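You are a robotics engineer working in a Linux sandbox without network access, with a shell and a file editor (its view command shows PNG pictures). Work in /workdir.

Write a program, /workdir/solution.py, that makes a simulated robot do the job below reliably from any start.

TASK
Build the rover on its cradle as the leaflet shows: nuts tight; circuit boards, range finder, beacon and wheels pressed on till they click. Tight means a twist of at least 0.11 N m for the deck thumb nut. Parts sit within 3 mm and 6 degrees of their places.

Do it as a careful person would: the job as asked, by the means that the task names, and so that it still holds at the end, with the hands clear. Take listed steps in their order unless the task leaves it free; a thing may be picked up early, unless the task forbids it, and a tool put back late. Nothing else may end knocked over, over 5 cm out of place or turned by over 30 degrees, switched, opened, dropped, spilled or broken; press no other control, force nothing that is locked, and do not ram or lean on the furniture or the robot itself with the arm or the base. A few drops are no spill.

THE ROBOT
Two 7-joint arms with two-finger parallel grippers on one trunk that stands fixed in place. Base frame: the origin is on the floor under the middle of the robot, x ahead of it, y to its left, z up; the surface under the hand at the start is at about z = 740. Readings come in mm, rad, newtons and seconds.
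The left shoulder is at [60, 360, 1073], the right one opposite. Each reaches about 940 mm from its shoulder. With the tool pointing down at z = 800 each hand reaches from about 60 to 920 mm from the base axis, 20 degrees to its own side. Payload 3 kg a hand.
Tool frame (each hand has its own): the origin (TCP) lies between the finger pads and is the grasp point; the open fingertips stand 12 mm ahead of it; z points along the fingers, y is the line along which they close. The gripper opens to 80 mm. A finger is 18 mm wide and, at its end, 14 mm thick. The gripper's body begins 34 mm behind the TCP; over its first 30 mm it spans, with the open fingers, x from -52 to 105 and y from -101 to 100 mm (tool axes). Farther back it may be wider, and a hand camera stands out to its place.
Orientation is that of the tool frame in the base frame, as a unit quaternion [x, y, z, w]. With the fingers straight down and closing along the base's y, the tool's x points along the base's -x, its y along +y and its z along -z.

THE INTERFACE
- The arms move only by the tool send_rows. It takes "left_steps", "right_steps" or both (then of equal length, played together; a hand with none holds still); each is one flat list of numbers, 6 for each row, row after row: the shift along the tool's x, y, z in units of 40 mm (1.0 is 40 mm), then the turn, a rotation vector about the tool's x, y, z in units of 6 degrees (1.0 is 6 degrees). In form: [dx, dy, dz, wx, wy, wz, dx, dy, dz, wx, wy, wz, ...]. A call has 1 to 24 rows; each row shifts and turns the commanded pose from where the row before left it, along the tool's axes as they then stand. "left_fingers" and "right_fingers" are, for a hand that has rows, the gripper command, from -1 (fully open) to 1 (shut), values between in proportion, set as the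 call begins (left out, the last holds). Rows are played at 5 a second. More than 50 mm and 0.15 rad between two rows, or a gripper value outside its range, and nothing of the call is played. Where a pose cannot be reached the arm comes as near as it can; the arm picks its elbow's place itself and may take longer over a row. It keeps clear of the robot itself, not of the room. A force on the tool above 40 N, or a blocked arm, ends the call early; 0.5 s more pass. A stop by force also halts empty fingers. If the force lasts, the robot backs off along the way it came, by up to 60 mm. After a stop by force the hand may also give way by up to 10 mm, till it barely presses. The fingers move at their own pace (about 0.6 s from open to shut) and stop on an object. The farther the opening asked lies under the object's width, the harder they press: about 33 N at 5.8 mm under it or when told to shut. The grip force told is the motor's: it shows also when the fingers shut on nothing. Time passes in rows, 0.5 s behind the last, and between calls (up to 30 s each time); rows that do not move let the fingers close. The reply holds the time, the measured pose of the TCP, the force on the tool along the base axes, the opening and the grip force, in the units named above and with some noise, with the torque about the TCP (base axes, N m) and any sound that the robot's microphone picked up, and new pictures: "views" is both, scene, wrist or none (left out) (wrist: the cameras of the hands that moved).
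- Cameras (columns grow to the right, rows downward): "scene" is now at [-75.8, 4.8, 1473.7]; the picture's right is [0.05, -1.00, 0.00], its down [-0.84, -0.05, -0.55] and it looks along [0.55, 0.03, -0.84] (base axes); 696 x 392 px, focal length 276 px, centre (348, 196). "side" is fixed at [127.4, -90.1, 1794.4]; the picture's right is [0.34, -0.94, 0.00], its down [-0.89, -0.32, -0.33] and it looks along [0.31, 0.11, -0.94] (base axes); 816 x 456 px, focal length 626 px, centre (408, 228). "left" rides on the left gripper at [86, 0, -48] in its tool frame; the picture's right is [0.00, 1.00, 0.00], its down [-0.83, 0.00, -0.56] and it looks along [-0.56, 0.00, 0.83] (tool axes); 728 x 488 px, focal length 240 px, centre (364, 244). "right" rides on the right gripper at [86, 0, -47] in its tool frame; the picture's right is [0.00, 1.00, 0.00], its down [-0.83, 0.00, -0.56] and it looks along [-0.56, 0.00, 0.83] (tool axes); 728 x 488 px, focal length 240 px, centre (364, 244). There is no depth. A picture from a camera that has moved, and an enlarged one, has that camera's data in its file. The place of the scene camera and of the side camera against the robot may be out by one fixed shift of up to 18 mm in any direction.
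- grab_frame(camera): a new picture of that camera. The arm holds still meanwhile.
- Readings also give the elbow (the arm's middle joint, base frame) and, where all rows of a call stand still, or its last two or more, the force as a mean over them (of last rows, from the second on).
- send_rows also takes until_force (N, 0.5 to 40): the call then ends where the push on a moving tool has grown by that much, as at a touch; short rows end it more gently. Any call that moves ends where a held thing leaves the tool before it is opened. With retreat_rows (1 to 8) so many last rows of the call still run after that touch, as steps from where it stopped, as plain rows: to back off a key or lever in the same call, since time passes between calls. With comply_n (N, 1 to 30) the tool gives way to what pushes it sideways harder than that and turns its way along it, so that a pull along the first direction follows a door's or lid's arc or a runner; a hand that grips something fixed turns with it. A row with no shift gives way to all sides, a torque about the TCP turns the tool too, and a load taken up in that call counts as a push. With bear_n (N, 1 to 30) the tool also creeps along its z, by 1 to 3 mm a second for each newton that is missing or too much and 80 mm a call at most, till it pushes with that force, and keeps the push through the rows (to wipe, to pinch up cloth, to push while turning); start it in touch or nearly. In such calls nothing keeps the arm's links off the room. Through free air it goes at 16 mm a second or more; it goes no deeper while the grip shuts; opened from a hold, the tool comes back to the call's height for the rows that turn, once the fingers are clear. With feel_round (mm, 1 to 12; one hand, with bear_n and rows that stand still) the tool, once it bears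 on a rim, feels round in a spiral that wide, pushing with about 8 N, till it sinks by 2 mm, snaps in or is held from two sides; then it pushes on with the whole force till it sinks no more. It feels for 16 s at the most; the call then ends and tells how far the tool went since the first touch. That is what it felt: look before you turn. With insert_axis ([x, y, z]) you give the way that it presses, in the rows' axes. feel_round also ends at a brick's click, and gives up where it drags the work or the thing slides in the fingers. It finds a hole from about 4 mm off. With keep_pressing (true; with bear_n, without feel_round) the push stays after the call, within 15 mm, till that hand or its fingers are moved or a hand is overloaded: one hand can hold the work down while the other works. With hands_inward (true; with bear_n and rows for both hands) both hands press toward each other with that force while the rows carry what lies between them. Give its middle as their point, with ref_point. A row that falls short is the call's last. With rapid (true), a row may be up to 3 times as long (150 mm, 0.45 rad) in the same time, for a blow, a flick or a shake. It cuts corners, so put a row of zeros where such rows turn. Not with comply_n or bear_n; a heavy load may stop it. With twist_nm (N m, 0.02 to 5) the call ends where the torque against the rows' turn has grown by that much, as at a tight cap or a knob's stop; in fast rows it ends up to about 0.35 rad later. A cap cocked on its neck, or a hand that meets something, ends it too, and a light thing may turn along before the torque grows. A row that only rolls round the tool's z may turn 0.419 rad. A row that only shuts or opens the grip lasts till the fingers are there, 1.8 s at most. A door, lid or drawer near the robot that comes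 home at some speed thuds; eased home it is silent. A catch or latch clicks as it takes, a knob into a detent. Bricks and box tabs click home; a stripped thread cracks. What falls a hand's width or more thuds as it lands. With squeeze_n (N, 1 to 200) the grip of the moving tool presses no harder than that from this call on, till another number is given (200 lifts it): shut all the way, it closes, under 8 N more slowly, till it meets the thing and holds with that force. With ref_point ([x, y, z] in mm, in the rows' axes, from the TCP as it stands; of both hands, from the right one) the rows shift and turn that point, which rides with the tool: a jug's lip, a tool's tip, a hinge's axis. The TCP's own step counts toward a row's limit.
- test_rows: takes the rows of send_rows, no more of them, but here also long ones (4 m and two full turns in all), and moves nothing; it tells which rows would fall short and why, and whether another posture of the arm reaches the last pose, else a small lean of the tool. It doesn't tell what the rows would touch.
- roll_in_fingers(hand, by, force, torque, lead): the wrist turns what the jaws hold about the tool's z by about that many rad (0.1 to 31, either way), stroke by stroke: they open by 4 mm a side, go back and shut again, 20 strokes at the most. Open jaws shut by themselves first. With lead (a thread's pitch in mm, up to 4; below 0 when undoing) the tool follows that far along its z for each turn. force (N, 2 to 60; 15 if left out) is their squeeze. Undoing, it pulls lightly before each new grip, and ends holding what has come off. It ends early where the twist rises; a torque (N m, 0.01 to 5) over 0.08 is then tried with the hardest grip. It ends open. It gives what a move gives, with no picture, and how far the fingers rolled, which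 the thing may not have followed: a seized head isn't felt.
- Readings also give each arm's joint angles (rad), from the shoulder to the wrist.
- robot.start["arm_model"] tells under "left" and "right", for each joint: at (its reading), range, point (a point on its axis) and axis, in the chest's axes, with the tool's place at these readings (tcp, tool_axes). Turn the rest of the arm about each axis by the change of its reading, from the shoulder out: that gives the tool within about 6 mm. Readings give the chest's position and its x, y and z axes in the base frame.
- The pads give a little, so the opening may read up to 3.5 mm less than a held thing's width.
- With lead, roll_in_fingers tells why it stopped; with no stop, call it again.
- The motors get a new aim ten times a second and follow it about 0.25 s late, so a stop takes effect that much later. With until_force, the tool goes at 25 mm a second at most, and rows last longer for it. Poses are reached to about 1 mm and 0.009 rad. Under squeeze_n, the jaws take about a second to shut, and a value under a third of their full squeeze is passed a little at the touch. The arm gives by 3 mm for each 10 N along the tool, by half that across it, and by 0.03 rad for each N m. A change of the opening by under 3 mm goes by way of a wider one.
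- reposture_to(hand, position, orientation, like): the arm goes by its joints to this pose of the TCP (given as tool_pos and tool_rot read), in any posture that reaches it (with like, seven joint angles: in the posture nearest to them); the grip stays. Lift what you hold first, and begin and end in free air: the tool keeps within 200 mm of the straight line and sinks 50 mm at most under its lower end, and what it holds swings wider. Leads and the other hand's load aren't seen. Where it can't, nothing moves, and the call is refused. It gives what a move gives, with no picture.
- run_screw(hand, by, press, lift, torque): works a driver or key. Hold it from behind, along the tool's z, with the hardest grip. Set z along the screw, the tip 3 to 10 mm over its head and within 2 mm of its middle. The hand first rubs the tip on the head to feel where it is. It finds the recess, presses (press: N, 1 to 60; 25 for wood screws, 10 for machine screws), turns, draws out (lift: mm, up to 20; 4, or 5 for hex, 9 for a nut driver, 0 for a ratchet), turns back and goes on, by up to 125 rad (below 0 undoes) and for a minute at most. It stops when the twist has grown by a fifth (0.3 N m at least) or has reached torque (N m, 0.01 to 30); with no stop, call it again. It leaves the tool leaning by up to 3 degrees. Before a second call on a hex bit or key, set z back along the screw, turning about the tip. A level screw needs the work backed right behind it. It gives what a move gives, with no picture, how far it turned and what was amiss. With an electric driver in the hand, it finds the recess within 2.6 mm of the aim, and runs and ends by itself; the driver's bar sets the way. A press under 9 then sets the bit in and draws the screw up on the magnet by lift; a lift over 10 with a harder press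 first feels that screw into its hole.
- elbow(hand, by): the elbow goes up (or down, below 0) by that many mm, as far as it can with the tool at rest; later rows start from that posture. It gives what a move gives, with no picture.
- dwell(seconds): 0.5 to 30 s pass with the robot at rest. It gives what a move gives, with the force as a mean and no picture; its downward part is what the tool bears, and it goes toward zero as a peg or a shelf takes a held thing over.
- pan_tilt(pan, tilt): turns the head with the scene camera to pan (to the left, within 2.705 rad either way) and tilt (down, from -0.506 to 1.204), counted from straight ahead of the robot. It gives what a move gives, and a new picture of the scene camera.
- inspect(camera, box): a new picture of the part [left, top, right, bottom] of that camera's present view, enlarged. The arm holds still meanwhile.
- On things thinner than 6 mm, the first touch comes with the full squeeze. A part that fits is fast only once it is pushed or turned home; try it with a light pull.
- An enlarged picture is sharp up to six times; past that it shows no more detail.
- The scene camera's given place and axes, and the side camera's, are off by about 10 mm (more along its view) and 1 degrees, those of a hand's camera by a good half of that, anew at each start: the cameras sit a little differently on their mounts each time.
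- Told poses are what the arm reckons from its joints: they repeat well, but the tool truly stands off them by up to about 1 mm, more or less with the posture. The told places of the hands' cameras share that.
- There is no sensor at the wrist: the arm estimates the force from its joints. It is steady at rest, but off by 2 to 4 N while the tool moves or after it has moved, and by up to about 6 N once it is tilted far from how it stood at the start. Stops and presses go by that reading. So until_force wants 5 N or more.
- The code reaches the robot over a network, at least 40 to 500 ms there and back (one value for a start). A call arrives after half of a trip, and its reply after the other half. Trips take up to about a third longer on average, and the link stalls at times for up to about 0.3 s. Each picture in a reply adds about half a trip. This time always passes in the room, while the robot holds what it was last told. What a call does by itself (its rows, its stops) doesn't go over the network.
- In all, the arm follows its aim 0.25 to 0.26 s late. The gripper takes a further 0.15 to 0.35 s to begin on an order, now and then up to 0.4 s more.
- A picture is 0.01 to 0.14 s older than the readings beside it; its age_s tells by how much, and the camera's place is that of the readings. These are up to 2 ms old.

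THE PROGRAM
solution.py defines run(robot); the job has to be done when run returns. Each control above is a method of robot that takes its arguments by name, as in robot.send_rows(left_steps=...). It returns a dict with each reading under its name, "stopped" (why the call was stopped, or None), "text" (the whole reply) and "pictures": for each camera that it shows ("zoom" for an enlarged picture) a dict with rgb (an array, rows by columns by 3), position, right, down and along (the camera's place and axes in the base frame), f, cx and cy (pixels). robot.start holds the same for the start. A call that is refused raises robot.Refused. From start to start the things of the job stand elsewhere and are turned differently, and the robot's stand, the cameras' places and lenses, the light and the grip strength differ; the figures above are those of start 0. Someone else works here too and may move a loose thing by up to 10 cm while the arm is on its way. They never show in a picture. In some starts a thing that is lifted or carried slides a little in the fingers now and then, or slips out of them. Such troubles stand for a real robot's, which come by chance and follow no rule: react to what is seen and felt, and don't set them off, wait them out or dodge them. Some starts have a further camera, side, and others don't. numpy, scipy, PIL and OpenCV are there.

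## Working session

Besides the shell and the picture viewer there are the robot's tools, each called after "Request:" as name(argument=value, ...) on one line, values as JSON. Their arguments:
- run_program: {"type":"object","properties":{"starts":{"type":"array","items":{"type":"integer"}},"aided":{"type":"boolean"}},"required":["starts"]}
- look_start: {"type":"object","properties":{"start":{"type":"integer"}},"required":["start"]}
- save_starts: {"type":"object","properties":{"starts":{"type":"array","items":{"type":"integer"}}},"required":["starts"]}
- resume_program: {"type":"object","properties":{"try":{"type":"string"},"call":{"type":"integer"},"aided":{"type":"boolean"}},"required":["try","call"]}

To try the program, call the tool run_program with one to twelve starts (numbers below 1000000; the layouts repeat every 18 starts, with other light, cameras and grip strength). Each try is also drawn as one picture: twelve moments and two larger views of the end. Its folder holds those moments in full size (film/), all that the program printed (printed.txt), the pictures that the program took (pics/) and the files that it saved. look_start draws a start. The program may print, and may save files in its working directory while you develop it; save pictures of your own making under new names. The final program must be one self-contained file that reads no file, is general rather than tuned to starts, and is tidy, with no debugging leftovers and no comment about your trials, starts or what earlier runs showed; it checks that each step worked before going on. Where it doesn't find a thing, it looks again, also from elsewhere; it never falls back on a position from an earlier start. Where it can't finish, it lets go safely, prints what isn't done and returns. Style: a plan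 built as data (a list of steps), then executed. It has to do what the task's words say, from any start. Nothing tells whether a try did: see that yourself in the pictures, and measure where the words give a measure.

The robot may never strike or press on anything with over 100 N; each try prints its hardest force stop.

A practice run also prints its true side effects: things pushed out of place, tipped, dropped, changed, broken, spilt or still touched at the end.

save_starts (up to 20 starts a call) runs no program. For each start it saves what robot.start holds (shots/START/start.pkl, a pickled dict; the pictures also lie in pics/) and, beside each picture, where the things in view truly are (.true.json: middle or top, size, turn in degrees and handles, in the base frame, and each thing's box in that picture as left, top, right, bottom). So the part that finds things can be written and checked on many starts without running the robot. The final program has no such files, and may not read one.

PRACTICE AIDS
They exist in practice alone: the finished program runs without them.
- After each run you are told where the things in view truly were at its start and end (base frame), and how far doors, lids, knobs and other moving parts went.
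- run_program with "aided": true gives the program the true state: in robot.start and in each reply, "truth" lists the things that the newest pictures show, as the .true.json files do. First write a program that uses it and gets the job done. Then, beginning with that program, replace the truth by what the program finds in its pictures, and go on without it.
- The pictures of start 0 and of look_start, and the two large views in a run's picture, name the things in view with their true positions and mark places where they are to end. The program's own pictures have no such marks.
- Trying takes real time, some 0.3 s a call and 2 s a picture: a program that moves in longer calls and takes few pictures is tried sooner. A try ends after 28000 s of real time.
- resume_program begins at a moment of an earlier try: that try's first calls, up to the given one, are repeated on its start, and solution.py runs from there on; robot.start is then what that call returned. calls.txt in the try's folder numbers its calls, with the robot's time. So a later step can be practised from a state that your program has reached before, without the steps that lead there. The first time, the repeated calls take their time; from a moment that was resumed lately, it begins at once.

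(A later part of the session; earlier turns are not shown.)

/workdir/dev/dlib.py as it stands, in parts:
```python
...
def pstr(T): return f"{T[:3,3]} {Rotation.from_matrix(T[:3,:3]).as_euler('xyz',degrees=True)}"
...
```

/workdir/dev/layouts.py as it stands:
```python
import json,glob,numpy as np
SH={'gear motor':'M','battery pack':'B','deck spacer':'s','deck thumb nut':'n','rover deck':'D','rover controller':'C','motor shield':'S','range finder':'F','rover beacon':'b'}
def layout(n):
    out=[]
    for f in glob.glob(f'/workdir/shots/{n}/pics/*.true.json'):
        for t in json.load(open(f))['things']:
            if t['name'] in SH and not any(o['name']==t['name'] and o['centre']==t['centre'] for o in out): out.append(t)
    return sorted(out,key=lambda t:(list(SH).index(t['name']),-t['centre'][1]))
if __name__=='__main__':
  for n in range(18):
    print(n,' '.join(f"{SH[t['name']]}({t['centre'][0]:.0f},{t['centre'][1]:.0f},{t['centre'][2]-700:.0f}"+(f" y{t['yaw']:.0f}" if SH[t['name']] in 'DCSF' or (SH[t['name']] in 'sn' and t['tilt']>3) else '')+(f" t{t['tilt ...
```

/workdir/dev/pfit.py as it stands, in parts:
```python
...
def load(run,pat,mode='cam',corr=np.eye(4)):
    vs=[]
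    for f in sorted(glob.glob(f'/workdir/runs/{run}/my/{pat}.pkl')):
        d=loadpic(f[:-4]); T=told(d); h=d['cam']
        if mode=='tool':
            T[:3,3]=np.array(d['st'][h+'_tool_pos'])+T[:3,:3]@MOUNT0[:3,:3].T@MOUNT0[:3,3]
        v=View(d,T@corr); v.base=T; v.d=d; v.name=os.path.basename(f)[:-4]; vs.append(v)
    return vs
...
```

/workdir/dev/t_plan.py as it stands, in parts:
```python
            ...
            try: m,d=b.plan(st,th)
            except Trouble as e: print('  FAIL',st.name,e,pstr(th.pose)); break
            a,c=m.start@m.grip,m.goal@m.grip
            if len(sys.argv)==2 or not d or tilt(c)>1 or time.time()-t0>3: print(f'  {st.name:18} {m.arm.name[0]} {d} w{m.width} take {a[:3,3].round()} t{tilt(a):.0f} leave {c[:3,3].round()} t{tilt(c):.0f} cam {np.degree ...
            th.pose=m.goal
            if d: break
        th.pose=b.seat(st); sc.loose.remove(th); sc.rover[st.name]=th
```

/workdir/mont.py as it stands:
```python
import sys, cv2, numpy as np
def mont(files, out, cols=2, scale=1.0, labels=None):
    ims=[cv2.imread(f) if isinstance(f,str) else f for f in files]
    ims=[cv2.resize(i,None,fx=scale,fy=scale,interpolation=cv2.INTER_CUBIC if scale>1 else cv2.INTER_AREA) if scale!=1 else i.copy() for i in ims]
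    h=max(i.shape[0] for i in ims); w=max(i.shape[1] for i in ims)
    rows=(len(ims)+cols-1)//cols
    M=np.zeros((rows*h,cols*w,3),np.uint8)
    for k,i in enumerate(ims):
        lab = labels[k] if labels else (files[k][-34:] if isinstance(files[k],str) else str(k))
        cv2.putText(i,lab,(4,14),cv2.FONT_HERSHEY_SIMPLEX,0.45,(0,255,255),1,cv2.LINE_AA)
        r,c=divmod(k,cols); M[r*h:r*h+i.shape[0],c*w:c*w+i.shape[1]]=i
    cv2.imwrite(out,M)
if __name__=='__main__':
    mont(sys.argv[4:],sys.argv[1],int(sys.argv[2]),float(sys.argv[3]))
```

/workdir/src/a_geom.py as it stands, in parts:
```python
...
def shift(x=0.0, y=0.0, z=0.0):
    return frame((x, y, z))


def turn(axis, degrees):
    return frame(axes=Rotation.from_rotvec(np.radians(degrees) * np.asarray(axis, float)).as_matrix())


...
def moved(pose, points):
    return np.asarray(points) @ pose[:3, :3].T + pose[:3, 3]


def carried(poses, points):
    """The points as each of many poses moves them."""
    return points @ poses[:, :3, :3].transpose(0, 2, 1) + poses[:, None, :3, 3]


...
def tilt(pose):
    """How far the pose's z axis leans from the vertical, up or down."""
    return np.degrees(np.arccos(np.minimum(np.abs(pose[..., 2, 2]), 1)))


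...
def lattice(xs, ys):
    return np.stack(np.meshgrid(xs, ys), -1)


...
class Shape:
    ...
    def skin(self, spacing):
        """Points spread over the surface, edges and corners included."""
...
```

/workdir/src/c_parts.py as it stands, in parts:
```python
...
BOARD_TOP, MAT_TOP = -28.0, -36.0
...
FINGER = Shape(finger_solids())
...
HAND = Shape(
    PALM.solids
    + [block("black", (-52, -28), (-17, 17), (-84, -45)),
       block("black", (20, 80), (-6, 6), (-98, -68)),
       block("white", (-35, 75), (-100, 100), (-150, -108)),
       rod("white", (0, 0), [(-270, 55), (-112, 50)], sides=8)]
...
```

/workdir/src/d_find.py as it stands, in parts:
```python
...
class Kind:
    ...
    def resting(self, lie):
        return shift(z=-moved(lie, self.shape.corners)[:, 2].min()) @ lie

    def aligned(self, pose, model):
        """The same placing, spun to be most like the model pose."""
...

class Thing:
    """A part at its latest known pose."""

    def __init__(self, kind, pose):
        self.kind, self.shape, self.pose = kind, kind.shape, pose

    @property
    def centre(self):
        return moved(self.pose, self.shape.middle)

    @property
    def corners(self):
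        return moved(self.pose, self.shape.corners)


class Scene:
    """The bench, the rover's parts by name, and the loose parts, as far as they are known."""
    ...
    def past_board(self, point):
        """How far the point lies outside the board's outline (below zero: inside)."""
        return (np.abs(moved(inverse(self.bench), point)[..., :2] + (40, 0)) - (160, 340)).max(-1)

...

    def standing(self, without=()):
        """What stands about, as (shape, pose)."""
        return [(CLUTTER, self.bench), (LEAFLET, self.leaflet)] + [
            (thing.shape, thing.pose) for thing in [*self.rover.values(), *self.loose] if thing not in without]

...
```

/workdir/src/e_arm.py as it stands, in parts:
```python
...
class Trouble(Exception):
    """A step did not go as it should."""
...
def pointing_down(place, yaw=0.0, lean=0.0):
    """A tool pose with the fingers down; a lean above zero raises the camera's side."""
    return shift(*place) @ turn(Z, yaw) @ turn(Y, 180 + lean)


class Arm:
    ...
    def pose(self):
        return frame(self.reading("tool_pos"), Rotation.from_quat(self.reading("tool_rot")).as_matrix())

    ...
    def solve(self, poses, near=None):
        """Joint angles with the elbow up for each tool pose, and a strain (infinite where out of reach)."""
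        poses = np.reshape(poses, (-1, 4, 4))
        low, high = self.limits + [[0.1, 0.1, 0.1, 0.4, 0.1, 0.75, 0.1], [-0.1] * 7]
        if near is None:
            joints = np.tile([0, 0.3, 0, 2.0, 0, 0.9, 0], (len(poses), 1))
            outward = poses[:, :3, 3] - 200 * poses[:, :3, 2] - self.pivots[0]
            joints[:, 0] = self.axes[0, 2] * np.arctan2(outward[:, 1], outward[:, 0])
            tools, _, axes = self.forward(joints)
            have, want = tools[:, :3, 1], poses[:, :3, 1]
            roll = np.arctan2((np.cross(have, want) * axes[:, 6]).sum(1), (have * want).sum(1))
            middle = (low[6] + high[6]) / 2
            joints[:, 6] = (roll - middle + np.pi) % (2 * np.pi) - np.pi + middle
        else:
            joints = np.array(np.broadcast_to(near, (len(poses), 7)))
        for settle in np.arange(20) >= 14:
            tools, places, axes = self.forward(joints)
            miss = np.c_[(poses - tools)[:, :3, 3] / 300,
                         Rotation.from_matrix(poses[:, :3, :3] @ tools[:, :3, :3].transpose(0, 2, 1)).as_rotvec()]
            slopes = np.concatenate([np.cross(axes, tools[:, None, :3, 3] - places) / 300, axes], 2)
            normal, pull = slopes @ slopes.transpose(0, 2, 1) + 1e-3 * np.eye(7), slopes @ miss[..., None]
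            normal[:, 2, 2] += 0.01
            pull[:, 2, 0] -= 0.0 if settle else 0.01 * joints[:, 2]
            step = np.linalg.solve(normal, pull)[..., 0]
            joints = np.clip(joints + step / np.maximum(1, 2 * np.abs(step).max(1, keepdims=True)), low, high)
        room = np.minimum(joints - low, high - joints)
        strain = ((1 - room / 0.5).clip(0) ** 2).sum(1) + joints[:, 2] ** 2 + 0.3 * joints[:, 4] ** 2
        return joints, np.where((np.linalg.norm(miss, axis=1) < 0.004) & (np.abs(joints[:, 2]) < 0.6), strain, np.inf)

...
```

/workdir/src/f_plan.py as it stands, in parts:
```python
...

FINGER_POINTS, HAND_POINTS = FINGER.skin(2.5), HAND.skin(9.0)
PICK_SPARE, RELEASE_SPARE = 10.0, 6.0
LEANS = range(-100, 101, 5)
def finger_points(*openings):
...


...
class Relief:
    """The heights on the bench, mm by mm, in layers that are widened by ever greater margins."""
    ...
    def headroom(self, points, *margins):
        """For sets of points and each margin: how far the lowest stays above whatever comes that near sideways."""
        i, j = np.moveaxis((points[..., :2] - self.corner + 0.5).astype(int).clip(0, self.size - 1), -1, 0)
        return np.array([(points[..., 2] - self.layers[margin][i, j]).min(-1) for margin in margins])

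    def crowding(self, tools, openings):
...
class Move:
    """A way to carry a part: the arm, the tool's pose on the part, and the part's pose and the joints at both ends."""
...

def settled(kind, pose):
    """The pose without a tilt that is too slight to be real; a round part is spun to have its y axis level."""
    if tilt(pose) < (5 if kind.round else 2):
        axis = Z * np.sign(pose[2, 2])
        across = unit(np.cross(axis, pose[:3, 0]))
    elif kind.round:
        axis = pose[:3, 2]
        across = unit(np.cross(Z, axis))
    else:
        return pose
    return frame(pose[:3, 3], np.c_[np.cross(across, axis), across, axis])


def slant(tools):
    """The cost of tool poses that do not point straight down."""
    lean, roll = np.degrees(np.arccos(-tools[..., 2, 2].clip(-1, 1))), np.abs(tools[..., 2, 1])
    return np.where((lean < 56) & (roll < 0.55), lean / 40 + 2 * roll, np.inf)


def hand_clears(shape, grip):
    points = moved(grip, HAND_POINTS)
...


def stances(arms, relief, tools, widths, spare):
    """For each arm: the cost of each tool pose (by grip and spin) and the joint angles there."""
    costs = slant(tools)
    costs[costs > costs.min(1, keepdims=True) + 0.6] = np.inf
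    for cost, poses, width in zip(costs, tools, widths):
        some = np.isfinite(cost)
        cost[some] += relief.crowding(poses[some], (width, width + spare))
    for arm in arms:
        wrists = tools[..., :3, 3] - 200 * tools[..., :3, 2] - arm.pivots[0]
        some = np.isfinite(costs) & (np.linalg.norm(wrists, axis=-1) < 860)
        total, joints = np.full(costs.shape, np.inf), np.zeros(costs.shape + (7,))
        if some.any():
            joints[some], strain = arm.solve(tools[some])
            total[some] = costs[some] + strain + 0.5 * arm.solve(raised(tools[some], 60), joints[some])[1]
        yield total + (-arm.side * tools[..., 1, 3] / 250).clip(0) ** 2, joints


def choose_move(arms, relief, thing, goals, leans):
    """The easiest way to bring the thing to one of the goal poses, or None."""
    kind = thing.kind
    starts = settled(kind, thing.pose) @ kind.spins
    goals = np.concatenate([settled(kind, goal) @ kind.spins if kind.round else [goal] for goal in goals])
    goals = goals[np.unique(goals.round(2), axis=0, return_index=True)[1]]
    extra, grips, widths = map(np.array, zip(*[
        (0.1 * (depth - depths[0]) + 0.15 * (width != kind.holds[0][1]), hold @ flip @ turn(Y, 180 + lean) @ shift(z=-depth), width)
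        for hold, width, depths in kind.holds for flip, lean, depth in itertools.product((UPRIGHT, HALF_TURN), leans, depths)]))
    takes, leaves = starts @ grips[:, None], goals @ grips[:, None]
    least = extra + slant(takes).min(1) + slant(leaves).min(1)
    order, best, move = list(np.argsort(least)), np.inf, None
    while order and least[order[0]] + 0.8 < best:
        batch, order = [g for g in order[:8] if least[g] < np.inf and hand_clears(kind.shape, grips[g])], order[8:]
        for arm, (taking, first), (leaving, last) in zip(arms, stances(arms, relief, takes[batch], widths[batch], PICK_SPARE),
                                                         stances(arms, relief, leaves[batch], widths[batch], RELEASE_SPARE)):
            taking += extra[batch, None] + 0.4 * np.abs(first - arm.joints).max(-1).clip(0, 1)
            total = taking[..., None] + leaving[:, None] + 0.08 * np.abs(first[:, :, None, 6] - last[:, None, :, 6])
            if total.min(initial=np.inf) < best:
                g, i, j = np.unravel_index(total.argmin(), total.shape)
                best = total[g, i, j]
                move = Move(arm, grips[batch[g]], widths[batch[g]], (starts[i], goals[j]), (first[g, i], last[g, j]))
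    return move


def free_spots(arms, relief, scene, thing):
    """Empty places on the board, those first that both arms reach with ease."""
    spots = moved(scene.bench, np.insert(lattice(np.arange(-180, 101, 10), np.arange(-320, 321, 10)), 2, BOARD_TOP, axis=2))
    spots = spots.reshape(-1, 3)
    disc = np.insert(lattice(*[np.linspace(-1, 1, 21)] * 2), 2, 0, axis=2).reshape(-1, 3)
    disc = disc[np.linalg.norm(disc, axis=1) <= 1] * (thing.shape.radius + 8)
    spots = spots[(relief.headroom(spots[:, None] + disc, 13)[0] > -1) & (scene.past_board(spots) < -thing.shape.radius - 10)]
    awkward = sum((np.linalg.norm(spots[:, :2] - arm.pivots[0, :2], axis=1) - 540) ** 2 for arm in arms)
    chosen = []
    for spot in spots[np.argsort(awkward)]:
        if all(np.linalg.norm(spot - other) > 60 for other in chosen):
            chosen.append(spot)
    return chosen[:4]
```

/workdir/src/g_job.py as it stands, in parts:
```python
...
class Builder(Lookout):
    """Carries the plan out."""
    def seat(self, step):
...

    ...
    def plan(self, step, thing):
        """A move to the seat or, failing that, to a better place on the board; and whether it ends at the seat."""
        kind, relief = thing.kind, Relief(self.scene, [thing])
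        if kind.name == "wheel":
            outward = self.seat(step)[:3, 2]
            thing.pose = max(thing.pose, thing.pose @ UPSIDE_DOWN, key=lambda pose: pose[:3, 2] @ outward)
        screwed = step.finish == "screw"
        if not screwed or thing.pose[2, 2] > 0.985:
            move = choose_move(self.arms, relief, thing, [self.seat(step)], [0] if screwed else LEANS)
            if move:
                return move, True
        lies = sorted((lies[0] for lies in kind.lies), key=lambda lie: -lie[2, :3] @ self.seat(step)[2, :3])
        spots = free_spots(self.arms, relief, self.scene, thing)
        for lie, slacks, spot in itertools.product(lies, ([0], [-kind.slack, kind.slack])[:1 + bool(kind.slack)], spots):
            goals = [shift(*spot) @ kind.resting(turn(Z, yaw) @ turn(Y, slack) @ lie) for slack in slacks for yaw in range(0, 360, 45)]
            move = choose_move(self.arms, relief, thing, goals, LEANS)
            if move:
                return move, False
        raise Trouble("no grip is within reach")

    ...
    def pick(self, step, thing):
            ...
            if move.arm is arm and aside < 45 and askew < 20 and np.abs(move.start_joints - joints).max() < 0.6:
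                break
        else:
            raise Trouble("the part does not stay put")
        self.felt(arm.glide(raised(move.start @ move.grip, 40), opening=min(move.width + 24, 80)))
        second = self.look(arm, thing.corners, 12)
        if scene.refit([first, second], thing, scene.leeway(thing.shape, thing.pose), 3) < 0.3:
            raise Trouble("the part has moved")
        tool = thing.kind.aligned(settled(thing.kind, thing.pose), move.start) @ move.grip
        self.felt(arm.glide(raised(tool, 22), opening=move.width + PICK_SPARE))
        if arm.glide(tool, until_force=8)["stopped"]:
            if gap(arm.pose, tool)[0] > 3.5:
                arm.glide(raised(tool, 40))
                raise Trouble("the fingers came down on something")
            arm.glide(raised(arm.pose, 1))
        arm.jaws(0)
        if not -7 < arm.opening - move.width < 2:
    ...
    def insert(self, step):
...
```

```bash
cd /workdir; cat > dev/t.py <<'E'
exec(open('/workdir/dev/dlib.py').read())
class R: pass
rb=R(); rb.start=pickle.load(open('shots/0/start.pkl','rb')); b=Builder(rb)
C=shift(480,0,775.8); b.scene=sc=Scene(C)
for st in PLAN[:6]: sc.rover[st.name]=Thing(st.kind,b.seat(st))
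rel=Relief(sc); k=KINDS['spacer']
def show(T,w=11,sp=10):
    T=T[None]; print(pstr(T[0]),'fing',rel.headroom(carried(T,finger_points(w,w+sp)),1,3,6).ravel(),'hand',rel.headroom(carried(T,HAND_POINTS),6,13).ravel(),[ (a.solve(T)[0][0],a.solve(T)[1]) for a in b.arms[1:]])
for lean in (-40,-45,-50):
    G=turn(Y,180+lean)@shift(z=-13); print(lean,hand_clears(k.shape,G))
    for yaw in (180,-135,-90): show(b.seat(PLAN[6])@turn(Z,yaw)@G,11,6)
    for yaw in (0,-90,180): show(shift(430,-150,747.8+5.5)@turn(Z,yaw)@turn(Y,-90)@G);show(shift(430,-150,747.8+5.5)@turn(Z,yaw)@turn(Y,90)@G)
for x in (350,400,450,500,600,700,780,820):
    print(x,[ (b.arms[0].solve(pointing_down((x,250,770),y))[1].round(2)[0]) for y in (0,45,90,135,180,-135,-90,-45)], b.arms[0].solve(pointing_down((x,250,770),0))[0][0])
E
python3 dev/t.py | sed 's/np.float64//g; s/array//g'
```

```text
-40 True
[412.36 -40.   796.76] [180.  40.  -0.] fing [  2.71 -18.86 -23.08] hand [-27.85 -28.58] [(([ 0.6 ,  0.58,  0.  ,  2.02,  0.41,  1.18, -2.81]), ([0.05]))]
[409.91 -34.09 796.76] [180.  40.  45.] fing [  5.25 -17.9  -23.08] hand [-27.35 -27.58] [(([ 0.76,  0.64,  0.  ,  1.89, -0.02,  1.31, -3.16]), ([0.05]))]
[404.   -31.64 796.76] [-180.   40.   90.] fing [-11.72 -17.9  -23.08] hand [13.88  5.48] [(([ 0.9 ,  0.57, -0.  ,  2.04, -0.45,  1.16, -3.49]), ([0.86]))]
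[ 420.04 -150.    744.94] [ 0. 50.  0.] fing [-36.61 -36.61 -36.61] hand [-210.54 -210.54] [(([ 0.2 ,  1.45,  0.31,  2.31, -2.76,  2.87,  1.98]), ([inf]))]
[ 439.96 -150.    761.66] [180. -50. 180.] fing [0.63 0.63 0.63] hand [-28.46 -28.59] [(([ 0.38,  0.7 , -0.  ,  1.95,  0.3 ,  1.34,  0.18]), ([0.03]))]
[ 430.   -140.04  744.94] [  0.  50. -90.] fing [-36.61 -36.61 -36.61] hand [-270.48 -273.12] [(([ 0.91,  1.56,  0.01,  1.18, -1.  ,  2.55, -3.55]), ([inf]))]
[ 430.   -159.96  761.66] [180. -50.  90.] fing [0.63 0.63 0.63] hand [2.95 2.95] [(([0.27, 0.45, 0.  , 2.51, 1.68, 0.84, 0.24]), ([0.87]))]
[ 439.96 -150.    744.94] [  0.  50. 180.] fing [-36.61 -36.61 -36.61] hand [-220.99 -233.26] [(([ 0.28,  1.63, -0.02,  0.73,  0.78,  2.86, -2.57]), ([inf]))]
[ 420.04 -150.    761.66] [180. -50.  -0.] fing [0.63 0.63 0.63] hand [-10.94 -15.47] [(([ 0.66,  0.4 , -0.  ,  2.62, -2.41,  0.78, -0.11]), ([1.96]))]
-45 True
[413.19 -40.   795.99] [180.  45.  -0.] fing [ -0.05 -19.03 -23.46] hand [-37.35 -37.35] [(([ 0.59,  0.63,  0.  ,  1.95,  0.42,  1.29, -2.83]), ([0.05]))]
[410.5  -33.5  795.99] [180.  45.  45.] fing [  0.76 -17.97 -23.46] hand [-36.85 -36.91] [(([ 0.76,  0.7 , -0.  ,  1.8 , -0.02,  1.43, -3.16]), ([0.05]))]
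[404.   -30.81 795.99] [-180.   45.   90.] fing [-12.31 -17.97 -23.46] hand [ 7.56 -6.51] [(([ 0.92,  0.61, -0.  ,  1.97, -0.46,  1.26, -3.48]), ([0.82]))]
[ 420.81 -150.    744.11] [ 0. 45.  0.] fing [-39.4 -39.4 -39.4] hand [-226.94 -233.5 ] [(([ 0.24,  1.49,  0.28,  2.23, -2.76,  2.93,  1.98]), ([inf]))]
[ 439.19 -150.    762.49] [180. -45. 180.] fing [1.19 1.19 1.19] hand [-24.07 -24.2 ] [(([ 0.39,  0.65, -0.  ,  2.03,  0.29,  1.23,  0.19]), ([0.03]))]
[ 430.   -140.81  744.11] [  0.  45. -90.] fing [-39.4 -39.4 -39.4] hand [-280.55 -280.55] [(([ 1.02,  1.62, -0.14,  1.16, -0.95,  2.54,  1.98]), ([inf]))]
[ 430.   -159.19  762.49] [180. -45.  90.] fing [1.19 1.19 1.19] hand [9.74 9.74] [(([0.32, 0.42, 0.  , 2.52, 1.68, 0.74, 0.29]), ([0.87]))]
[ 439.19 -150.    744.11] [  0.  45. 180.] fing [-39.4 -39.4 -39.4] hand [-233.5 -233.5] [(([ 0.28,  1.63, -0.04,  0.76,  0.84,  2.91, -2.54]), ([inf]))]
[ 420.81 -150.    762.49] [180. -45.  -0.] fing [1.19 1.19 1.19] hand [-12.82 -21.17] [(([ 0.62,  0.38, -0.  ,  2.6 , -2.41,  0.66, -0.16]), ([1.92]))]
-50 True
[413.96 -40.   795.16] [180.  50.  -0.] fing [ -1.88 -19.18 -23.83] hand [-46.64 -46.64] [(([ 0.57,  0.68,  0.  ,  1.87,  0.43,  1.39, -2.83]), ([0.06]))]
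[411.04 -32.96 795.16] [180.  50.  45.] fing [ -1.94 -18.03 -23.83] hand [-46.01 -46.14] [(([ 0.76,  0.76, -0.  ,  1.71, -0.02,  1.54, -3.16]), ([0.05]))]
[404.   -30.04 795.16] [-180.   50.   90.] fing [-12.61 -18.03 -23.83] hand [  3.22 -24.64] [(([ 0.94,  0.67, -0.  ,  1.9 , -0.48,  1.36, -3.47]), ([0.79]))]
[ 421.64 -150.    743.34] [ 0. 40.  0.] fing [-41.85 -41.85 -41.85] hand [-246.64 -246.64] [(([ 0.28,  1.53,  0.26,  2.15, -2.76,  2.99,  1.98]), ([inf]))]
[ 438.36 -150.    763.26] [180. -40. 180.] fing [1.78 1.78 1.78] hand [-19.83 -19.96] [(([0.41, 0.6 , 0.  , 2.1 , 0.29, 1.12, 0.19]), ([0.03]))]
[ 430.   -141.64  743.34] [  0.  40. -90.] fing [-41.85 -41.85 -41.85] hand [-293.69 -293.69] [(([ 1.  ,  1.63, -0.12,  1.14, -1.03,  2.6 ,  1.98]), ([inf]))]
[ 430.   -158.36  763.26] [180. -40.  90.] fing [1.78 1.78 1.78] hand [16.51 16.51] [(([0.37, 0.4 , 0.  , 2.52, 1.67, 0.65, 0.35]), ([0.86]))]
[ 438.36 -150.    743.34] [  0.  40. 180.] fing [-41.85 -41.85 -41.85] hand [-251.64 -251.64] [(([ 0.27,  1.63, -0.02,  0.75,  0.97,  2.95, -2.39]), ([inf]))]
[ 421.64 -150.    763.26] [180. -40.  -0.] fing [1.78 1.78 1.78] hand [-10.48 -19.91] [(([ 0.58,  0.38, -0.  ,  2.56, -2.39,  0.54, -0.22]), ([1.91]))]
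350 [(inf), (inf), (inf), (inf), (inf), (inf), (inf), (inf)] [ 0.36  0.2  -0.    2.94 -0.    0.17  0.36]
400 [(inf), (inf), (inf), (inf), (inf), (inf), (inf), (inf)] [ 0.31  0.27 -0.    2.81 -0.    0.17  0.31]
450 [(inf), (inf), (inf), (inf), (inf), (inf), (inf), (inf)] [ 0.28  0.33 -0.    2.67 -0.    0.17  0.28]
500 [(0.82), (0.82), (1.28), (inf), (0.82), (0.82), (0.82), (0.82)] [ 0.25  0.4  -0.    2.52 -0.    0.23  0.25]
600 [(0.29), (0.29), (0.64), (inf), (0.29), (0.29), (0.29), (0.29)] [ 0.2   0.56 -0.    2.18 -0.    0.4   0.2 ]
700 [(0.02), (0.02), (0.3), (inf), (0.02), (0.02), (0.02), (0.02)] [ 0.17  0.75  0.    1.79 -0.    0.6   0.17]
780 [(0.0), (0.0), (0.24), (inf), (0.0), (0.0), (0.0), (0.0)] [ 0.15  0.97  0.    1.37 -0.    0.8   0.15]
820 [(0.0), (0.0), (0.23), (inf), (0.0), (0.0), (0.0), (0.0)] [ 0.14  1.12  0.    1.07 -0.    0.94  0.14]
```

```bash
cd /workdir; python3 - <<'E'
def sub(f,a,b):
    s=open(f).read(); assert a in s,(f,a); open(f,'w').write(s.replace(a,b,1))
sub('src/e_arm.py','[[0.1, 0.1, 0.1, 0.4, 0.1, 0.75, 0.1], [-0.1] * 7]','[[0.1, 0.1, 0.1, 0.4, 0.1, 0.25, 0.1], [-0.1] * 7]')
sub('src/e_arm.py','((1 - room / 0.5).clip(0) ** 2).sum(1)','((1 - room / [0.3, 0.3, 0.3, 0.3, 0.3, 0.4, 0.6]).clip(0) ** 2).sum(1)')
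sub('src/f_plan.py','''FINGER_POINTS, HAND_POINTS = FINGER.skin(2.5), HAND.skin(9.0)
''','''
def leading_points(shape, fine, coarse, limit):
    """Points on a part of the hand: close together ahead of a limit along the tool, wider apart behind it."""
    ahead, behind = shape.skin(fine), shape.skin(coarse)
    return np.vstack([ahead[ahead[:, 2] > limit], behind[behind[:, 2] <= limit]])


FINGER_POINTS, HAND_POINTS = leading_points(FINGER, 2.5, 5, 6), leading_points(HAND, 9, 22, -85)
''')
sub('src/f_plan.py','''        i, j = np.moveaxis((points[..., :2] - self.corner + 0.5).astype(int).clip(0, self.size - 1), -1, 0)
        return np.array([(points[..., 2] - self.layers[margin][i, j]).min(-1) for margin in margins])
''','''        i, j = ((points[..., k] - self.corner[k] + 0.5).astype(np.int32).clip(0, self.size[k] - 1) for k in (0, 1))
        cells = i * self.size[1] + j
        return np.array([(points[..., 2] - self.layers[margin].take(cells)).min(-1) for margin in margins])
''')
sub('src/f_plan.py','''np.where((lean < 56) & (roll < 0.55), lean / 40 + 2 * roll, np.inf)''','''np.where((lean < 56) & (roll < 0.55), lean / 40 + lean.clip(0, 4) / 30 + 2 * roll, np.inf)''')
sub('src/f_plan.py','''    for arm in arms:
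        wrists = tools[..., :3, 3] - 200 * tools[..., :3, 2] - arm.pivots[0]
        some = np.isfinite(costs) & (np.linalg.norm(wrists, axis=-1) < 860)
''','''    for arm in arms:
        wrists = tools[..., :3, 3] - 200 * tools[..., :3, 2] - arm.pivots[0]
        some = np.isfinite(costs) & (np.linalg.norm(wrists, axis=-1) < 830)
''')
sub('src/f_plan.py','''        for arm, (taking, first), (leaving, last) in zip(arms, stances(arms, relief, takes[batch], widths[batch], PICK_SPARE),
                                                         stances(arms, relief, leaves[batch], widths[batch], RELEASE_SPARE)):
            taking += extra[batch, None] + 0.4 * np.abs(first - arm.joints).max(-1).clip(0, 1)
            total = taking[..., None] + leaving[:, None] + 0.08 * np.abs(first[:, :, None, 6] - last[:, None, :, 6])
            if total.min(initial=np.inf) < best:
                g, i, j = np.unravel_index(total.argmin(), total.shape)
                best = total[g, i, j]
                move = Move(arm, grips[batch[g]], widths[batch[g]], (starts[i], goals[j]), (first[g, i], last[g, j]))
''','''        for arm, (taking, first) in zip(arms, stances(arms, relief, takes[batch], widths[batch], PICK_SPARE)):
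            taking += extra[batch, None] + 0.4 * np.abs(first - arm.joints).max(-1).clip(0, 1)
            hopeful = taking.min(1) < best
            chosen, taking, first = np.array(batch, int)[hopeful], taking[hopeful], first[hopeful]
            (leaving, last), = stances([arm], relief, leaves[chosen], widths[chosen], RELEASE_SPARE)
            total = taking[..., None] + (leaving + dislike)[:, None] + 0.08 * np.abs(first[:, :, None, 6] - last[:, None, :, 6])
            if total.min(initial=np.inf) < best:
                g, i, j = np.unravel_index(total.argmin(), total.shape)
                best = total[g, i, j]
                move = Move(arm, grips[chosen[g]], widths[chosen[g]], (starts[i], goals[j]), (first[g, i], last[g, j]))
''')
s=open('src/f_plan.py').read()
s=s.replace('''def choose_move(arms, relief, thing, goals, leans):
    """The easiest way to bring the thing to one of the goal poses, or None."""
    kind = thing.kind
    starts = settled(kind, thing.pose) @ kind.spins
    goals = np.concatenate([settled(kind, goal) @ kind.spins if kind.round else [goal] for goal in goals])
    goals = goals[np.unique(goals.round(2), axis=0, return_index=True)[1]]
''','''def choose_move(arms, relief, thing, goals, leans, dislike=0.0):
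    """The easiest way to bring the thing to one of the goal poses, or None; each goal may come with a cost."""
    kind = thing.kind
    starts = thing.pose @ kind.spins
''')
s=s[:s.index('def free_spots')]+'''def free_spots(relief, scene, thing, arm):
    """Empty places on the board, well apart, each with a cost for tall neighbours and for being awkward to the arm."""
    spots = moved(scene.bench, np.insert(lattice(np.arange(-180, 101, 10), np.arange(-320, 321, 10)), 2, BOARD_TOP, axis=2))
    spots = spots[scene.past_board(spots) < -thing.shape.radius - 10]
    cells = tuple((spots[:, :2] - relief.corner).astype(int).T)
    room, elbow_room = (cv2.distanceTransform((relief.layers[1] < spots[0, 2] + height).astype(np.uint8), cv2.DIST_L2, 5)[cells]
                        for height in (1, 27))
    costs = (((np.linalg.norm(spots[:, :2] - arm.pivots[0, :2], axis=1) - 520) / 200) ** 2
             + (130 - elbow_room).clip(0) / 40 + (thing.shape.radius + 40 - room).clip(0) / 20)
    chosen = []
    for i in np.argsort(costs):
        if room[i] > thing.shape.radius + 15 and all(np.linalg.norm(spots[i] - spots[j]) > 90 for j in chosen):
            chosen.append(i)
    return spots[chosen[:8]], costs[chosen[:8]]
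'''
open('src/f_plan.py','w').write(s)
s=open('src/g_job.py').read()
a,b=s.index('        screwed = step.finish'),s.index('        raise Trouble("no grip')
s=s[:a]+'''        self.scene.settle(thing)
        seat, screwed = self.seat(step), step.finish == "screw"
        if not screwed or thing.pose[2, 2] > 0.985:
            move = choose_move(self.arms, relief, thing, seat @ kind.spins, [0] if screwed else LEANS)
            if move:
                return move, True
        spots, costs = free_spots(relief, self.scene, thing, self.arms[int(seat[1, 3] < 0)])
        lies = sorted((lies[0] for lies in kind.lies), key=lambda lie: -lie[2, :3] @ seat[2, :3])
        for lie, slack in itertools.product(lies, sorted({0, kind.slack})):
            ways = [kind.resting(turn(Z, yaw) @ turn(Y, slack) @ lie) for yaw in range(0, 360, 45)]
            goals = np.array([shift(*spot) @ way for spot in spots for way in ways])
            move = choose_move(self.arms, relief, thing, goals, LEANS, np.repeat(costs, len(ways)))
            if move:
                return move, False
'''+s[b:]
s=s.replace("tool = thing.kind.aligned(settled(thing.kind, thing.pose), move.start) @ move.grip","scene.settle(thing)\n        tool = thing.kind.aligned(thing.pose, move.start) @ move.grip")
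open('src/g_job.py','w').write(s)
s=open('src/f_plan.py').read()
a,b=s.index('def settled('),s.index('def slant(')
fn=s[a:b]; open('src/f_plan.py','w').write(s[:a]+s[b:])
sub('src/d_find.py','class Thing:',fn+'class Thing:')
sub('src/d_find.py','''    def standing(self''','''    def settle(self, thing):
        """Corrects a loose thing's pose for what must be so: it lies on the table, not in it."""
        thing.pose = settled(thing.kind, thing.pose)
        points = moved(thing.pose, thing.kind.skin)
        floors = self.bench[2, 3] + np.where(self.past_board(points) < -3, BOARD_TOP, MAT_TOP)
        thing.pose = shift(z=np.clip((floors - points[:, 2]).max(), 0, 4)) @ thing.pose

    def standing(self''')
sub('dev/t_plan.py',"th.pose=m.goal\n","th.pose=m.goal\n            if st.kind.slack and 5<tilt(th.pose)<25: th.pose=shift(*th.pose[:2,3],C[2,3]+BOARD_TOP)\n")
E
(python3 dev/t_plan.py 0 2 3 7 10 12 > v/p1.txt 2>&1 &  python3 dev/t_plan.py 13 15 16 19 22 26 > v/p2.txt 2>&1; wait); cat v/p1.txt v/p2.txt
```

```text
start 0 [480.    0.  775.8]
  rear right spacer  l True w11 take [383. 304. 767.] t20 leave [559. -41. 795.] t20 cam 165 1.2s
  front right spacer r False w11 take [318. 351. 758.] t0 leave [ 540. -270.  766.] t0 cam -135 0.3s
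  front right spacer r False w11 take [ 540. -270.  762.] t0 leave [ 540. -270.  762.] t0 cam -135 0.7s
  front right spacer r False w11 take [ 540. -270.  762.] t0 leave [ 540. -270.  762.] t0 cam -135 0.7s
  front right nut    r False w19 take [ 576. -354.  760.] t1 leave [ 540. -278.  768.] t0 cam -90 0.2s
  front right nut    r False w19 take [ 540. -283.  763.] t45 leave [ 441. -270.  763.] t27 cam -0 0.5s
start 2 [ 630.  -150.   775.8]
  battery            r False w38 take [ 752. -463.  766.] t42 leave [ 498. -340.  767.] t50 cam 180 0.2s
  FAIL front right spacer no grip is within reach [683.45 234.97 750.85] [   0.      0.   -134.08]
  shield             r True w54 take [ 648. -506.  763.] t11 leave [ 627. -150.  837.] t5 cam -0 0.1s
  FAIL range finder no grip is within reach [493.05 104.12 756.  ] [175.18  89.7  119.55]
  right wheel        r True w59 take [ 690. -301.  781.] t10 leave [ 681. -215.  790.] t10 cam -90 0.1s
start 3 [680.    0.  775.8]
  FAIL battery no grip is within reach [ 717.17 -382.59  739.8 ] [  0.     0.   -78.48]
  front right spacer l False w11 take [604. 352. 762.] t0 leave [510. 110. 766.] t0 cam 90 0.9s
  front right spacer r True w11 take [510. 119. 762.] t45 leave [602. -49. 796.] t45 cam -105 0.3s
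  FAIL front left nut no grip is within reach [ 462.38 -242.27  739.83] [  0.     0.   -19.45]
  shield             r True w54 take [ 472. -297.  764.] t13 leave [677.   0. 837.] t5 cam 180 0.2s
  left wheel         l True w59 take [740. 151. 781.] t10 leave [731.  65. 790.] t10 cam 90 0.2s
  right wheel        r True w59 take [ 740. -151.  781.] t10 leave [731. -65. 790.] t10 cam -90 0.1s
start 7 [630.    0.  775.8]
  FAIL rear left spacer no grip is within reach [766.48 -13.91 752.41] [   0.      0.   -134.53]
  rear right spacer  l False w11 take [407.   4. 754.] t49 leave [ 452. -310.  769.] t40 cam 180 0.7s
  rear left nut      l False w19 take [544. -80. 763.] t5 leave [540. 189. 763.] t5 cam 90 0.4s
  rear right nut     r False w19 take [506.  16. 764.] t5 leave [ 700. -280.  763.] t5 cam 135 1.5s
  FAIL shield no grip is within reach [ 651.05 -391.66  739.25] [   0.      0.   -115.68]
  left wheel         l True w59 take [690. 151. 781.] t10 leave [681.  65. 790.] t10 cam 90 0.2s
  right wheel        r True w59 take [ 690. -151.  781.] t10 leave [681. -65. 790.] t10 cam -90 0.2s
start 10 [630.    0.  775.8]
  battery            r True w38 take [ 782. -316.  765.] t11 leave [593.  -1. 796.] t5 cam -90 0.1s
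  front right spacer l False w11 take [762. 188. 759.] t6 leave [ 569. -259.  766.] t5 cam 135 0.5s
  front right spacer r True w11 take [ 576. -266.  762.] t45 leave [554. -49. 796.] t45 cam -90 0.3s
  FAIL shield no grip is within reach [ 506.47 -384.25  738.95] [   0.      0.   -169.02]
  left wheel         l True w59 take [690. 151. 781.] t10 leave [681.  65. 790.] t10 cam 90 0.2s
  right wheel        r True w59 take [ 690. -151.  781.] t10 leave [681. -65. 790.] t10 cam -90 0.2s
start 12 [530.  -50.  775.8]
  battery            r True w38 take [ 621. -267.  771.] t10 leave [493. -52. 799.] t10 cam -90 0.1s
  FAIL rear left nut no grip is within reach [610.22  35.06 747.99] [ 0.    0.   61.22]
  rear right nut     r False w19 take [ 425. -411.  758.] t30 leave [ 533. -327.  765.] t42 cam -135 0.5s
  front left nut     r False w19 take [ 332. -458.  757.] t20 leave [ 534. -330.  765.] t20 cam 180 1.0s
  right wheel        r True w59 take [ 590. -201.  781.] t10 leave [ 581. -115.  790.] t10 cam -90 0.2s
start 13 [530.    0.  775.8]
  rear left nut      l False w19 take [546.  87. 763.] t5 leave [ 360. -129.  763.] t5 cam 90 0.7s
  front left nut     r False w19 take [319. 104. 759.] t9 leave [ 363. -157.  765.] t20 cam -135 0.7s
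  shield             r True w54 take [ 490. -350.  764.] t9 leave [527.   0. 837.] t5 cam 180 0.1s
  left wheel         l True w59 take [590. 151. 781.] t10 leave [581.  65. 790.] t10 cam 90 0.2s
  right wheel        r True w59 take [ 590. -151.  781.] t10 leave [581. -65. 790.] t10 cam -90 0.2s
start 15 [580.    0.  775.8]
  rear right nut     l False w19 take [553. -80. 766.] t10 leave [411. 109. 766.] t10 cam 135 1.3s
  range finder       r False w48 take [348.  -6. 761.] t55 leave [ 440. -170.  780.] t35 cam -0 0.4s
  left wheel         l True w59 take [640. 151. 781.] t10 leave [631.  65. 790.] t10 cam 90 0.2s
  right wheel        r True w59 take [ 640. -151.  781.] t10 leave [631. -65. 790.] t10 cam -90 0.2s
start 16 [580.  -50.  775.8]
  battery            r True w38 take [ 556. -276.  770.] t20 leave [543. -46. 798.] t20 cam -90 0.2s
  rear left spacer   r False w11 take [711.  32. 760.] t6 leave [ 539. -320.  766.] t5 cam 180 0.9s
  rear left spacer   r False w11 take [ 540. -320.  762.] t0 leave [ 540. -320.  762.] t0 cam 180 0.9s
  rear left spacer   r False w11 take [ 540. -320.  762.] t0 leave [ 540. -320.  762.] t0 cam 180 0.9s
  rear left nut      r False w19 take [456. -33. 763.] t5 leave [ 540. -320.  763.] t5 cam -45 0.2s
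  front left nut     r False w19 take [370.   3. 760.] t10 leave [ 543. -320.  765.] t15 cam 180 1.0s
  front right nut    r False w19 take [ 640. -407.  760.] t15 leave [ 550. -320.  767.] t15 cam 180 0.2s
  front right nut    r False w19 take [ 553. -320.  763.] t45 leave [ 541. -321.  763.] t27 cam -45 0.6s
  range finder       r False w19 take [ 635. -142.  779.] t0 leave [ 541. -321.  779.] t0 cam -135 0.4s
  right wheel        r True w59 take [ 640. -201.  781.] t10 leave [ 631. -115.  790.] t10 cam -90 0.2s
start 19 [680.  -50.  775.8]
  FAIL rear left spacer no grip is within reach [811.59   8.23 751.35] [  0.     0.   -31.84]
  FAIL shield no grip is within reach [532.95 -95.2  750.14] [  0.     0.   -90.64]
  range finder       r True w19 take [586.  44. 779.] t15 leave [612. -51. 833.] t15 cam 90 0.4s
  left wheel         l True w59 take [740. 101. 781.] t10 leave [731.  15. 790.] t10 cam 90 0.2s
  right wheel        r True w59 take [ 740. -201.  781.] t10 leave [ 731. -115.  790.] t10 cam -90 0.2s
start 22 [ 530.  -150.   775.8]
  rear left nut      r False w19 take [ 550. -231.  766.] t10 leave [ 491. -421.  766.] t10 cam -45 0.6s
  FAIL rear right nut no grip is within reach [ 609.57 -242.32  747.83] [   0.      0.   -157.08]
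  controller         r True w56 take [ 341. -393.  763.] t25 leave [ 531. -150.  821.] t25 cam 180 0.3s
  right wheel        r True w59 take [ 590. -301.  781.] t10 leave [ 581. -215.  790.] t10 cam -90 0.2s
start 26 [580.  -50.  775.8]
  FAIL rear right spacer no grip is within reach [368.39 -21.43 745.56] [  -0.     88.61 -179.21]
  FAIL range finder no grip is within reach [ 576.41 -148.24  747.8 ] [  0.    0.  -34.2]
  right wheel        r True w59 take [ 640. -201.  781.] t10 leave [ 631. -115.  790.] t10 cam -90 0.2s
```

```bash
cd /workdir; python3 - <<'E'
s=open('dev/t_plan.py').read()
s=s.replace("except Trouble as e: print('  FAIL',st.name,e,pstr(th.pose)); break","except Trouble as e: print('  FAIL',st.name,e,pstr(th.pose)); diag(b,th); break")
s=s.replace("class R: pass",'''class R: pass
ims=[]
def diag(b,th):
    kind=th.kind; rel=Relief(b.scene,[th]); out=[]
    for hold,w,ds in kind.holds:
        for flip,lean,d in itertools.product((UPRIGHT,HALF_TURN),LEANS,ds):
            T=th.pose@kind.spins@hold@flip@turn(Y,180+lean)@shift(z=-d); T=T[np.isfinite(slant(T))]
            if not len(T): continue
            f=rel.headroom(carried(T,finger_points(w,w+PICK_SPARE)),1)[0]; h=rel.headroom(carried(T,HAND_POINTS),6)[0]
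            out+=[(min(a-.6,(c-4)/3),a,c,lean,d,w,t) for a,c,t in zip(f,h,T)]
    out.sort(key=lambda o:-o[0])
    for o in out[:2]: print('      f %.1f h %.1f lean %d d %.1f w %d'%o[1:6],pstr(o[6]),[round(a.solve(o[6])[1][0],1) for a in b.arms])
    i,j=(th.centre[:2]-rel.corner).astype(int); im=((Relief(b.scene).layers[1][i-130:i+130,j-130:j+130]-735)*3).clip(0,255).astype(np.uint8); im=cv2.applyColorMap(im,cv2.COLORMAP_TURBO)
    for p in moved(out[0][6],np.vstack([finger_points(out[0][5]+10),HAND_POINTS[HAND_POINTS[:,2]>-60]])): cv2.circle(im,(int(p[1]-rel.corner[1]-j+130),int(p[0]-rel.corner[0]-i+130)),0,(255,255,255))
    im=np.ascontiguousarray(im[::-1,::-1]); cv2.putText(im,f'{k} {kind.name}',(0,12),0,.5,(255,255,255)); cv2.imwrite(f'v/diag_{k}_{kind.name}.png',im)''')
s=s.replace("or not d or tilt(c)>1 or","or not d or tilt(c)>14 or")
open('dev/t_plan.py','w').write(s)
E
rm -f v/diag*; (python3 dev/t_plan.py 2 3 7 10 > v/p1.txt 2>&1 &  python3 dev/t_plan.py 12 19 22 26 > v/p2.txt 2>&1; wait); cat v/p1.txt v/p2.txt | grep -A2 FAIL | grep -v True | grep -v False| sed 's/np.float64//g'; python3 mont.py v/a.png 5 1.2 v/diag*
```

```text
  FAIL front right spacer no grip is within reach [683.45 234.97 750.85] [   0.      0.   -134.08]
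      f 5.7 h -17.2 lean 55 d 13.0 w 11 [683.63 224.32 758.31] [180.   -55.    90.92] [(0.2), (0.6)]
      f 5.7 h -17.2 lean 55 d 13.0 w 11 [683.63 224.32 758.31] [180.   -55.    90.92] [(0.2), (0.6)]
  FAIL range finder no grip is within reach [493.05 104.12 756.  ] [175.18  89.7  119.55]
      f -6.4 h 36.9 lean -100 d 11.0 w 48 [506.66  84.22 760.71] [179.97   9.7  124.36] [(0.1), (inf)]
      f -6.4 h 36.9 lean 100 d 11.0 w 48 [506.66  84.22 760.71] [-179.97   -9.7   -55.64] [(inf), (0.0)]
--
  FAIL battery no grip is within reach [ 717.17 -382.59  739.8 ] [  0.     0.   -78.48]
      f -30.4 h 18.0 lean 0 d 11.0 w 38 [ 717.17 -382.59  762.8 ] [ 180.      0.   -168.48] [(inf), (0.0)]
      f -30.4 h 18.0 lean 0 d 11.0 w 38 [ 717.17 -382.59  762.8 ] [180.     0.    11.52] [(inf), (0.5)]
--
  FAIL front left nut no grip is within reach [ 462.38 -242.27  739.83] [  0.     0.   -19.45]
      f -1.6 h 9.2 lean -40 d 10.5 w 19 [ 456.81 -238.45  755.37] [180.    40.   145.55] [(inf), (inf)]
      f -1.6 h 8.8 lean 40 d 10.5 w 19 [ 456.81 -238.45  755.37] [180.   -40.   -34.45] [(1.9), (1.1)]
--
  FAIL rear left spacer no grip is within reach [766.48 -13.91 752.41] [   0.      0.   -134.53]
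      f 12.7 h 3.7 lean -5 d 13.0 w 11 [765.35 -13.92 765.36] [-180.      5.   -179.53] [(0.0), (0.0)]
      f 12.7 h 3.7 lean -5 d 13.0 w 11 [765.35 -13.92 765.36] [-180.      5.   -179.53] [(0.0), (0.0)]
--
  FAIL shield no grip is within reach [ 651.05 -391.66  739.25] [   0.      0.   -115.68]
      f -34.3 h 14.1 lean 0 d 7.6 w 54 [ 651.05 -391.66  758.85] [180.     0.    64.32] [(inf), (1.0)]
      f -34.3 h 14.1 lean 0 d 7.6 w 54 [ 651.05 -391.66  758.85] [-180.      0.   -115.68] [(inf), (0.0)]
--
  FAIL shield no grip is within reach [ 506.47 -384.25  738.95] [   0.      0.   -169.02]
      f -1.6 h 46.8 lean 0 d 7.6 w 54 [ 506.47 -384.25  758.55] [180.     0.    10.98] [(inf), (0.5)]
      f -1.6 h 46.8 lean 0 d 7.6 w 54 [ 506.47 -384.25  758.55] [-180.      0.   -169.02] [(inf), (0.0)]
--
  FAIL rear left nut no grip is within reach [610.22  35.06 747.99] [ 0.    0.   61.22]
      f 4.0 h 1.7 lean -20 d 10.5 w 19 [609.21  38.51 765.35] [180.    20.   106.22] [(0.2), (inf)]
      f 4.0 h 1.7 lean -20 d 10.5 w 19 [609.21  38.51 765.35] [180.    20.   106.22] [(0.2), (inf)]
--
  FAIL rear left spacer no grip is within reach [811.59   8.23 751.35] [  0.     0.   -31.84]
      f 10.5 h 2.7 lean -5 d 13.0 w 11 [810.46   8.26 764.3 ] [180.     5.   178.16] [(inf), (inf)]
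      f 10.5 h 2.7 lean -5 d 13.0 w 11 [810.46   8.26 764.3 ] [180.     5.   178.16] [(inf), (inf)]
  FAIL shield no grip is within reach [532.95 -95.2  750.14] [  0.     0.   -90.64]
      f 6.2 h 14.8 lean 45 d 7.6 w 54 [ 532.89 -100.58  767.51] [180.   -45.    89.36] [(0.1), (0.7)]
      f 6.0 h 8.3 lean 50 d 7.6 w 54 [ 532.88 -101.02  767.03] [180.   -50.    89.36] [(inf), (0.8)]
--
  FAIL rear right nut no grip is within reach [ 609.57 -242.32  747.83] [   0.      0.   -157.08]
      f 4.3 h 1.7 lean -15 d 10.5 w 19 [ 608.55 -244.84  765.47] [-180.     15.   -112.08] [(inf), (0.2)]
      f 4.3 h 1.7 lean -15 d 10.5 w 19 [ 608.55 -244.84  765.47] [ 180.     15.   -112.08] [(inf), (0.2)]
--
  FAIL rear right spacer no grip is within reach [368.39 -21.43 745.56] [  -0.     88.61 -179.21]
      f -6.3 h -11.8 lean -90 d 13.0 w 11 [368.75 -27.92 756.82] [-150.      1.39    0.79] [(0.0), (inf)]
      f -6.3 h -11.8 lean -90 d 13.0 w 11 [368.75 -27.92 756.82] [ 150.     -1.39 -179.21] [(0.0), (1.0)]
  FAIL range finder no grip is within reach [ 576.41 -148.24  747.8 ] [  0.    0.  -34.2]
      f 10.3 h 3.8 lean -10 d 11.0 w 48 [ 582.96 -152.69  784.63] [180.   10.  -34.2] [(0.0), (0.0)]
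      f 10.3 h 3.6 lean 10 d 11.0 w 48 [ 582.96 -152.69  784.63] [180.  -10.  145.8] [(0.0), (0.0)]
```

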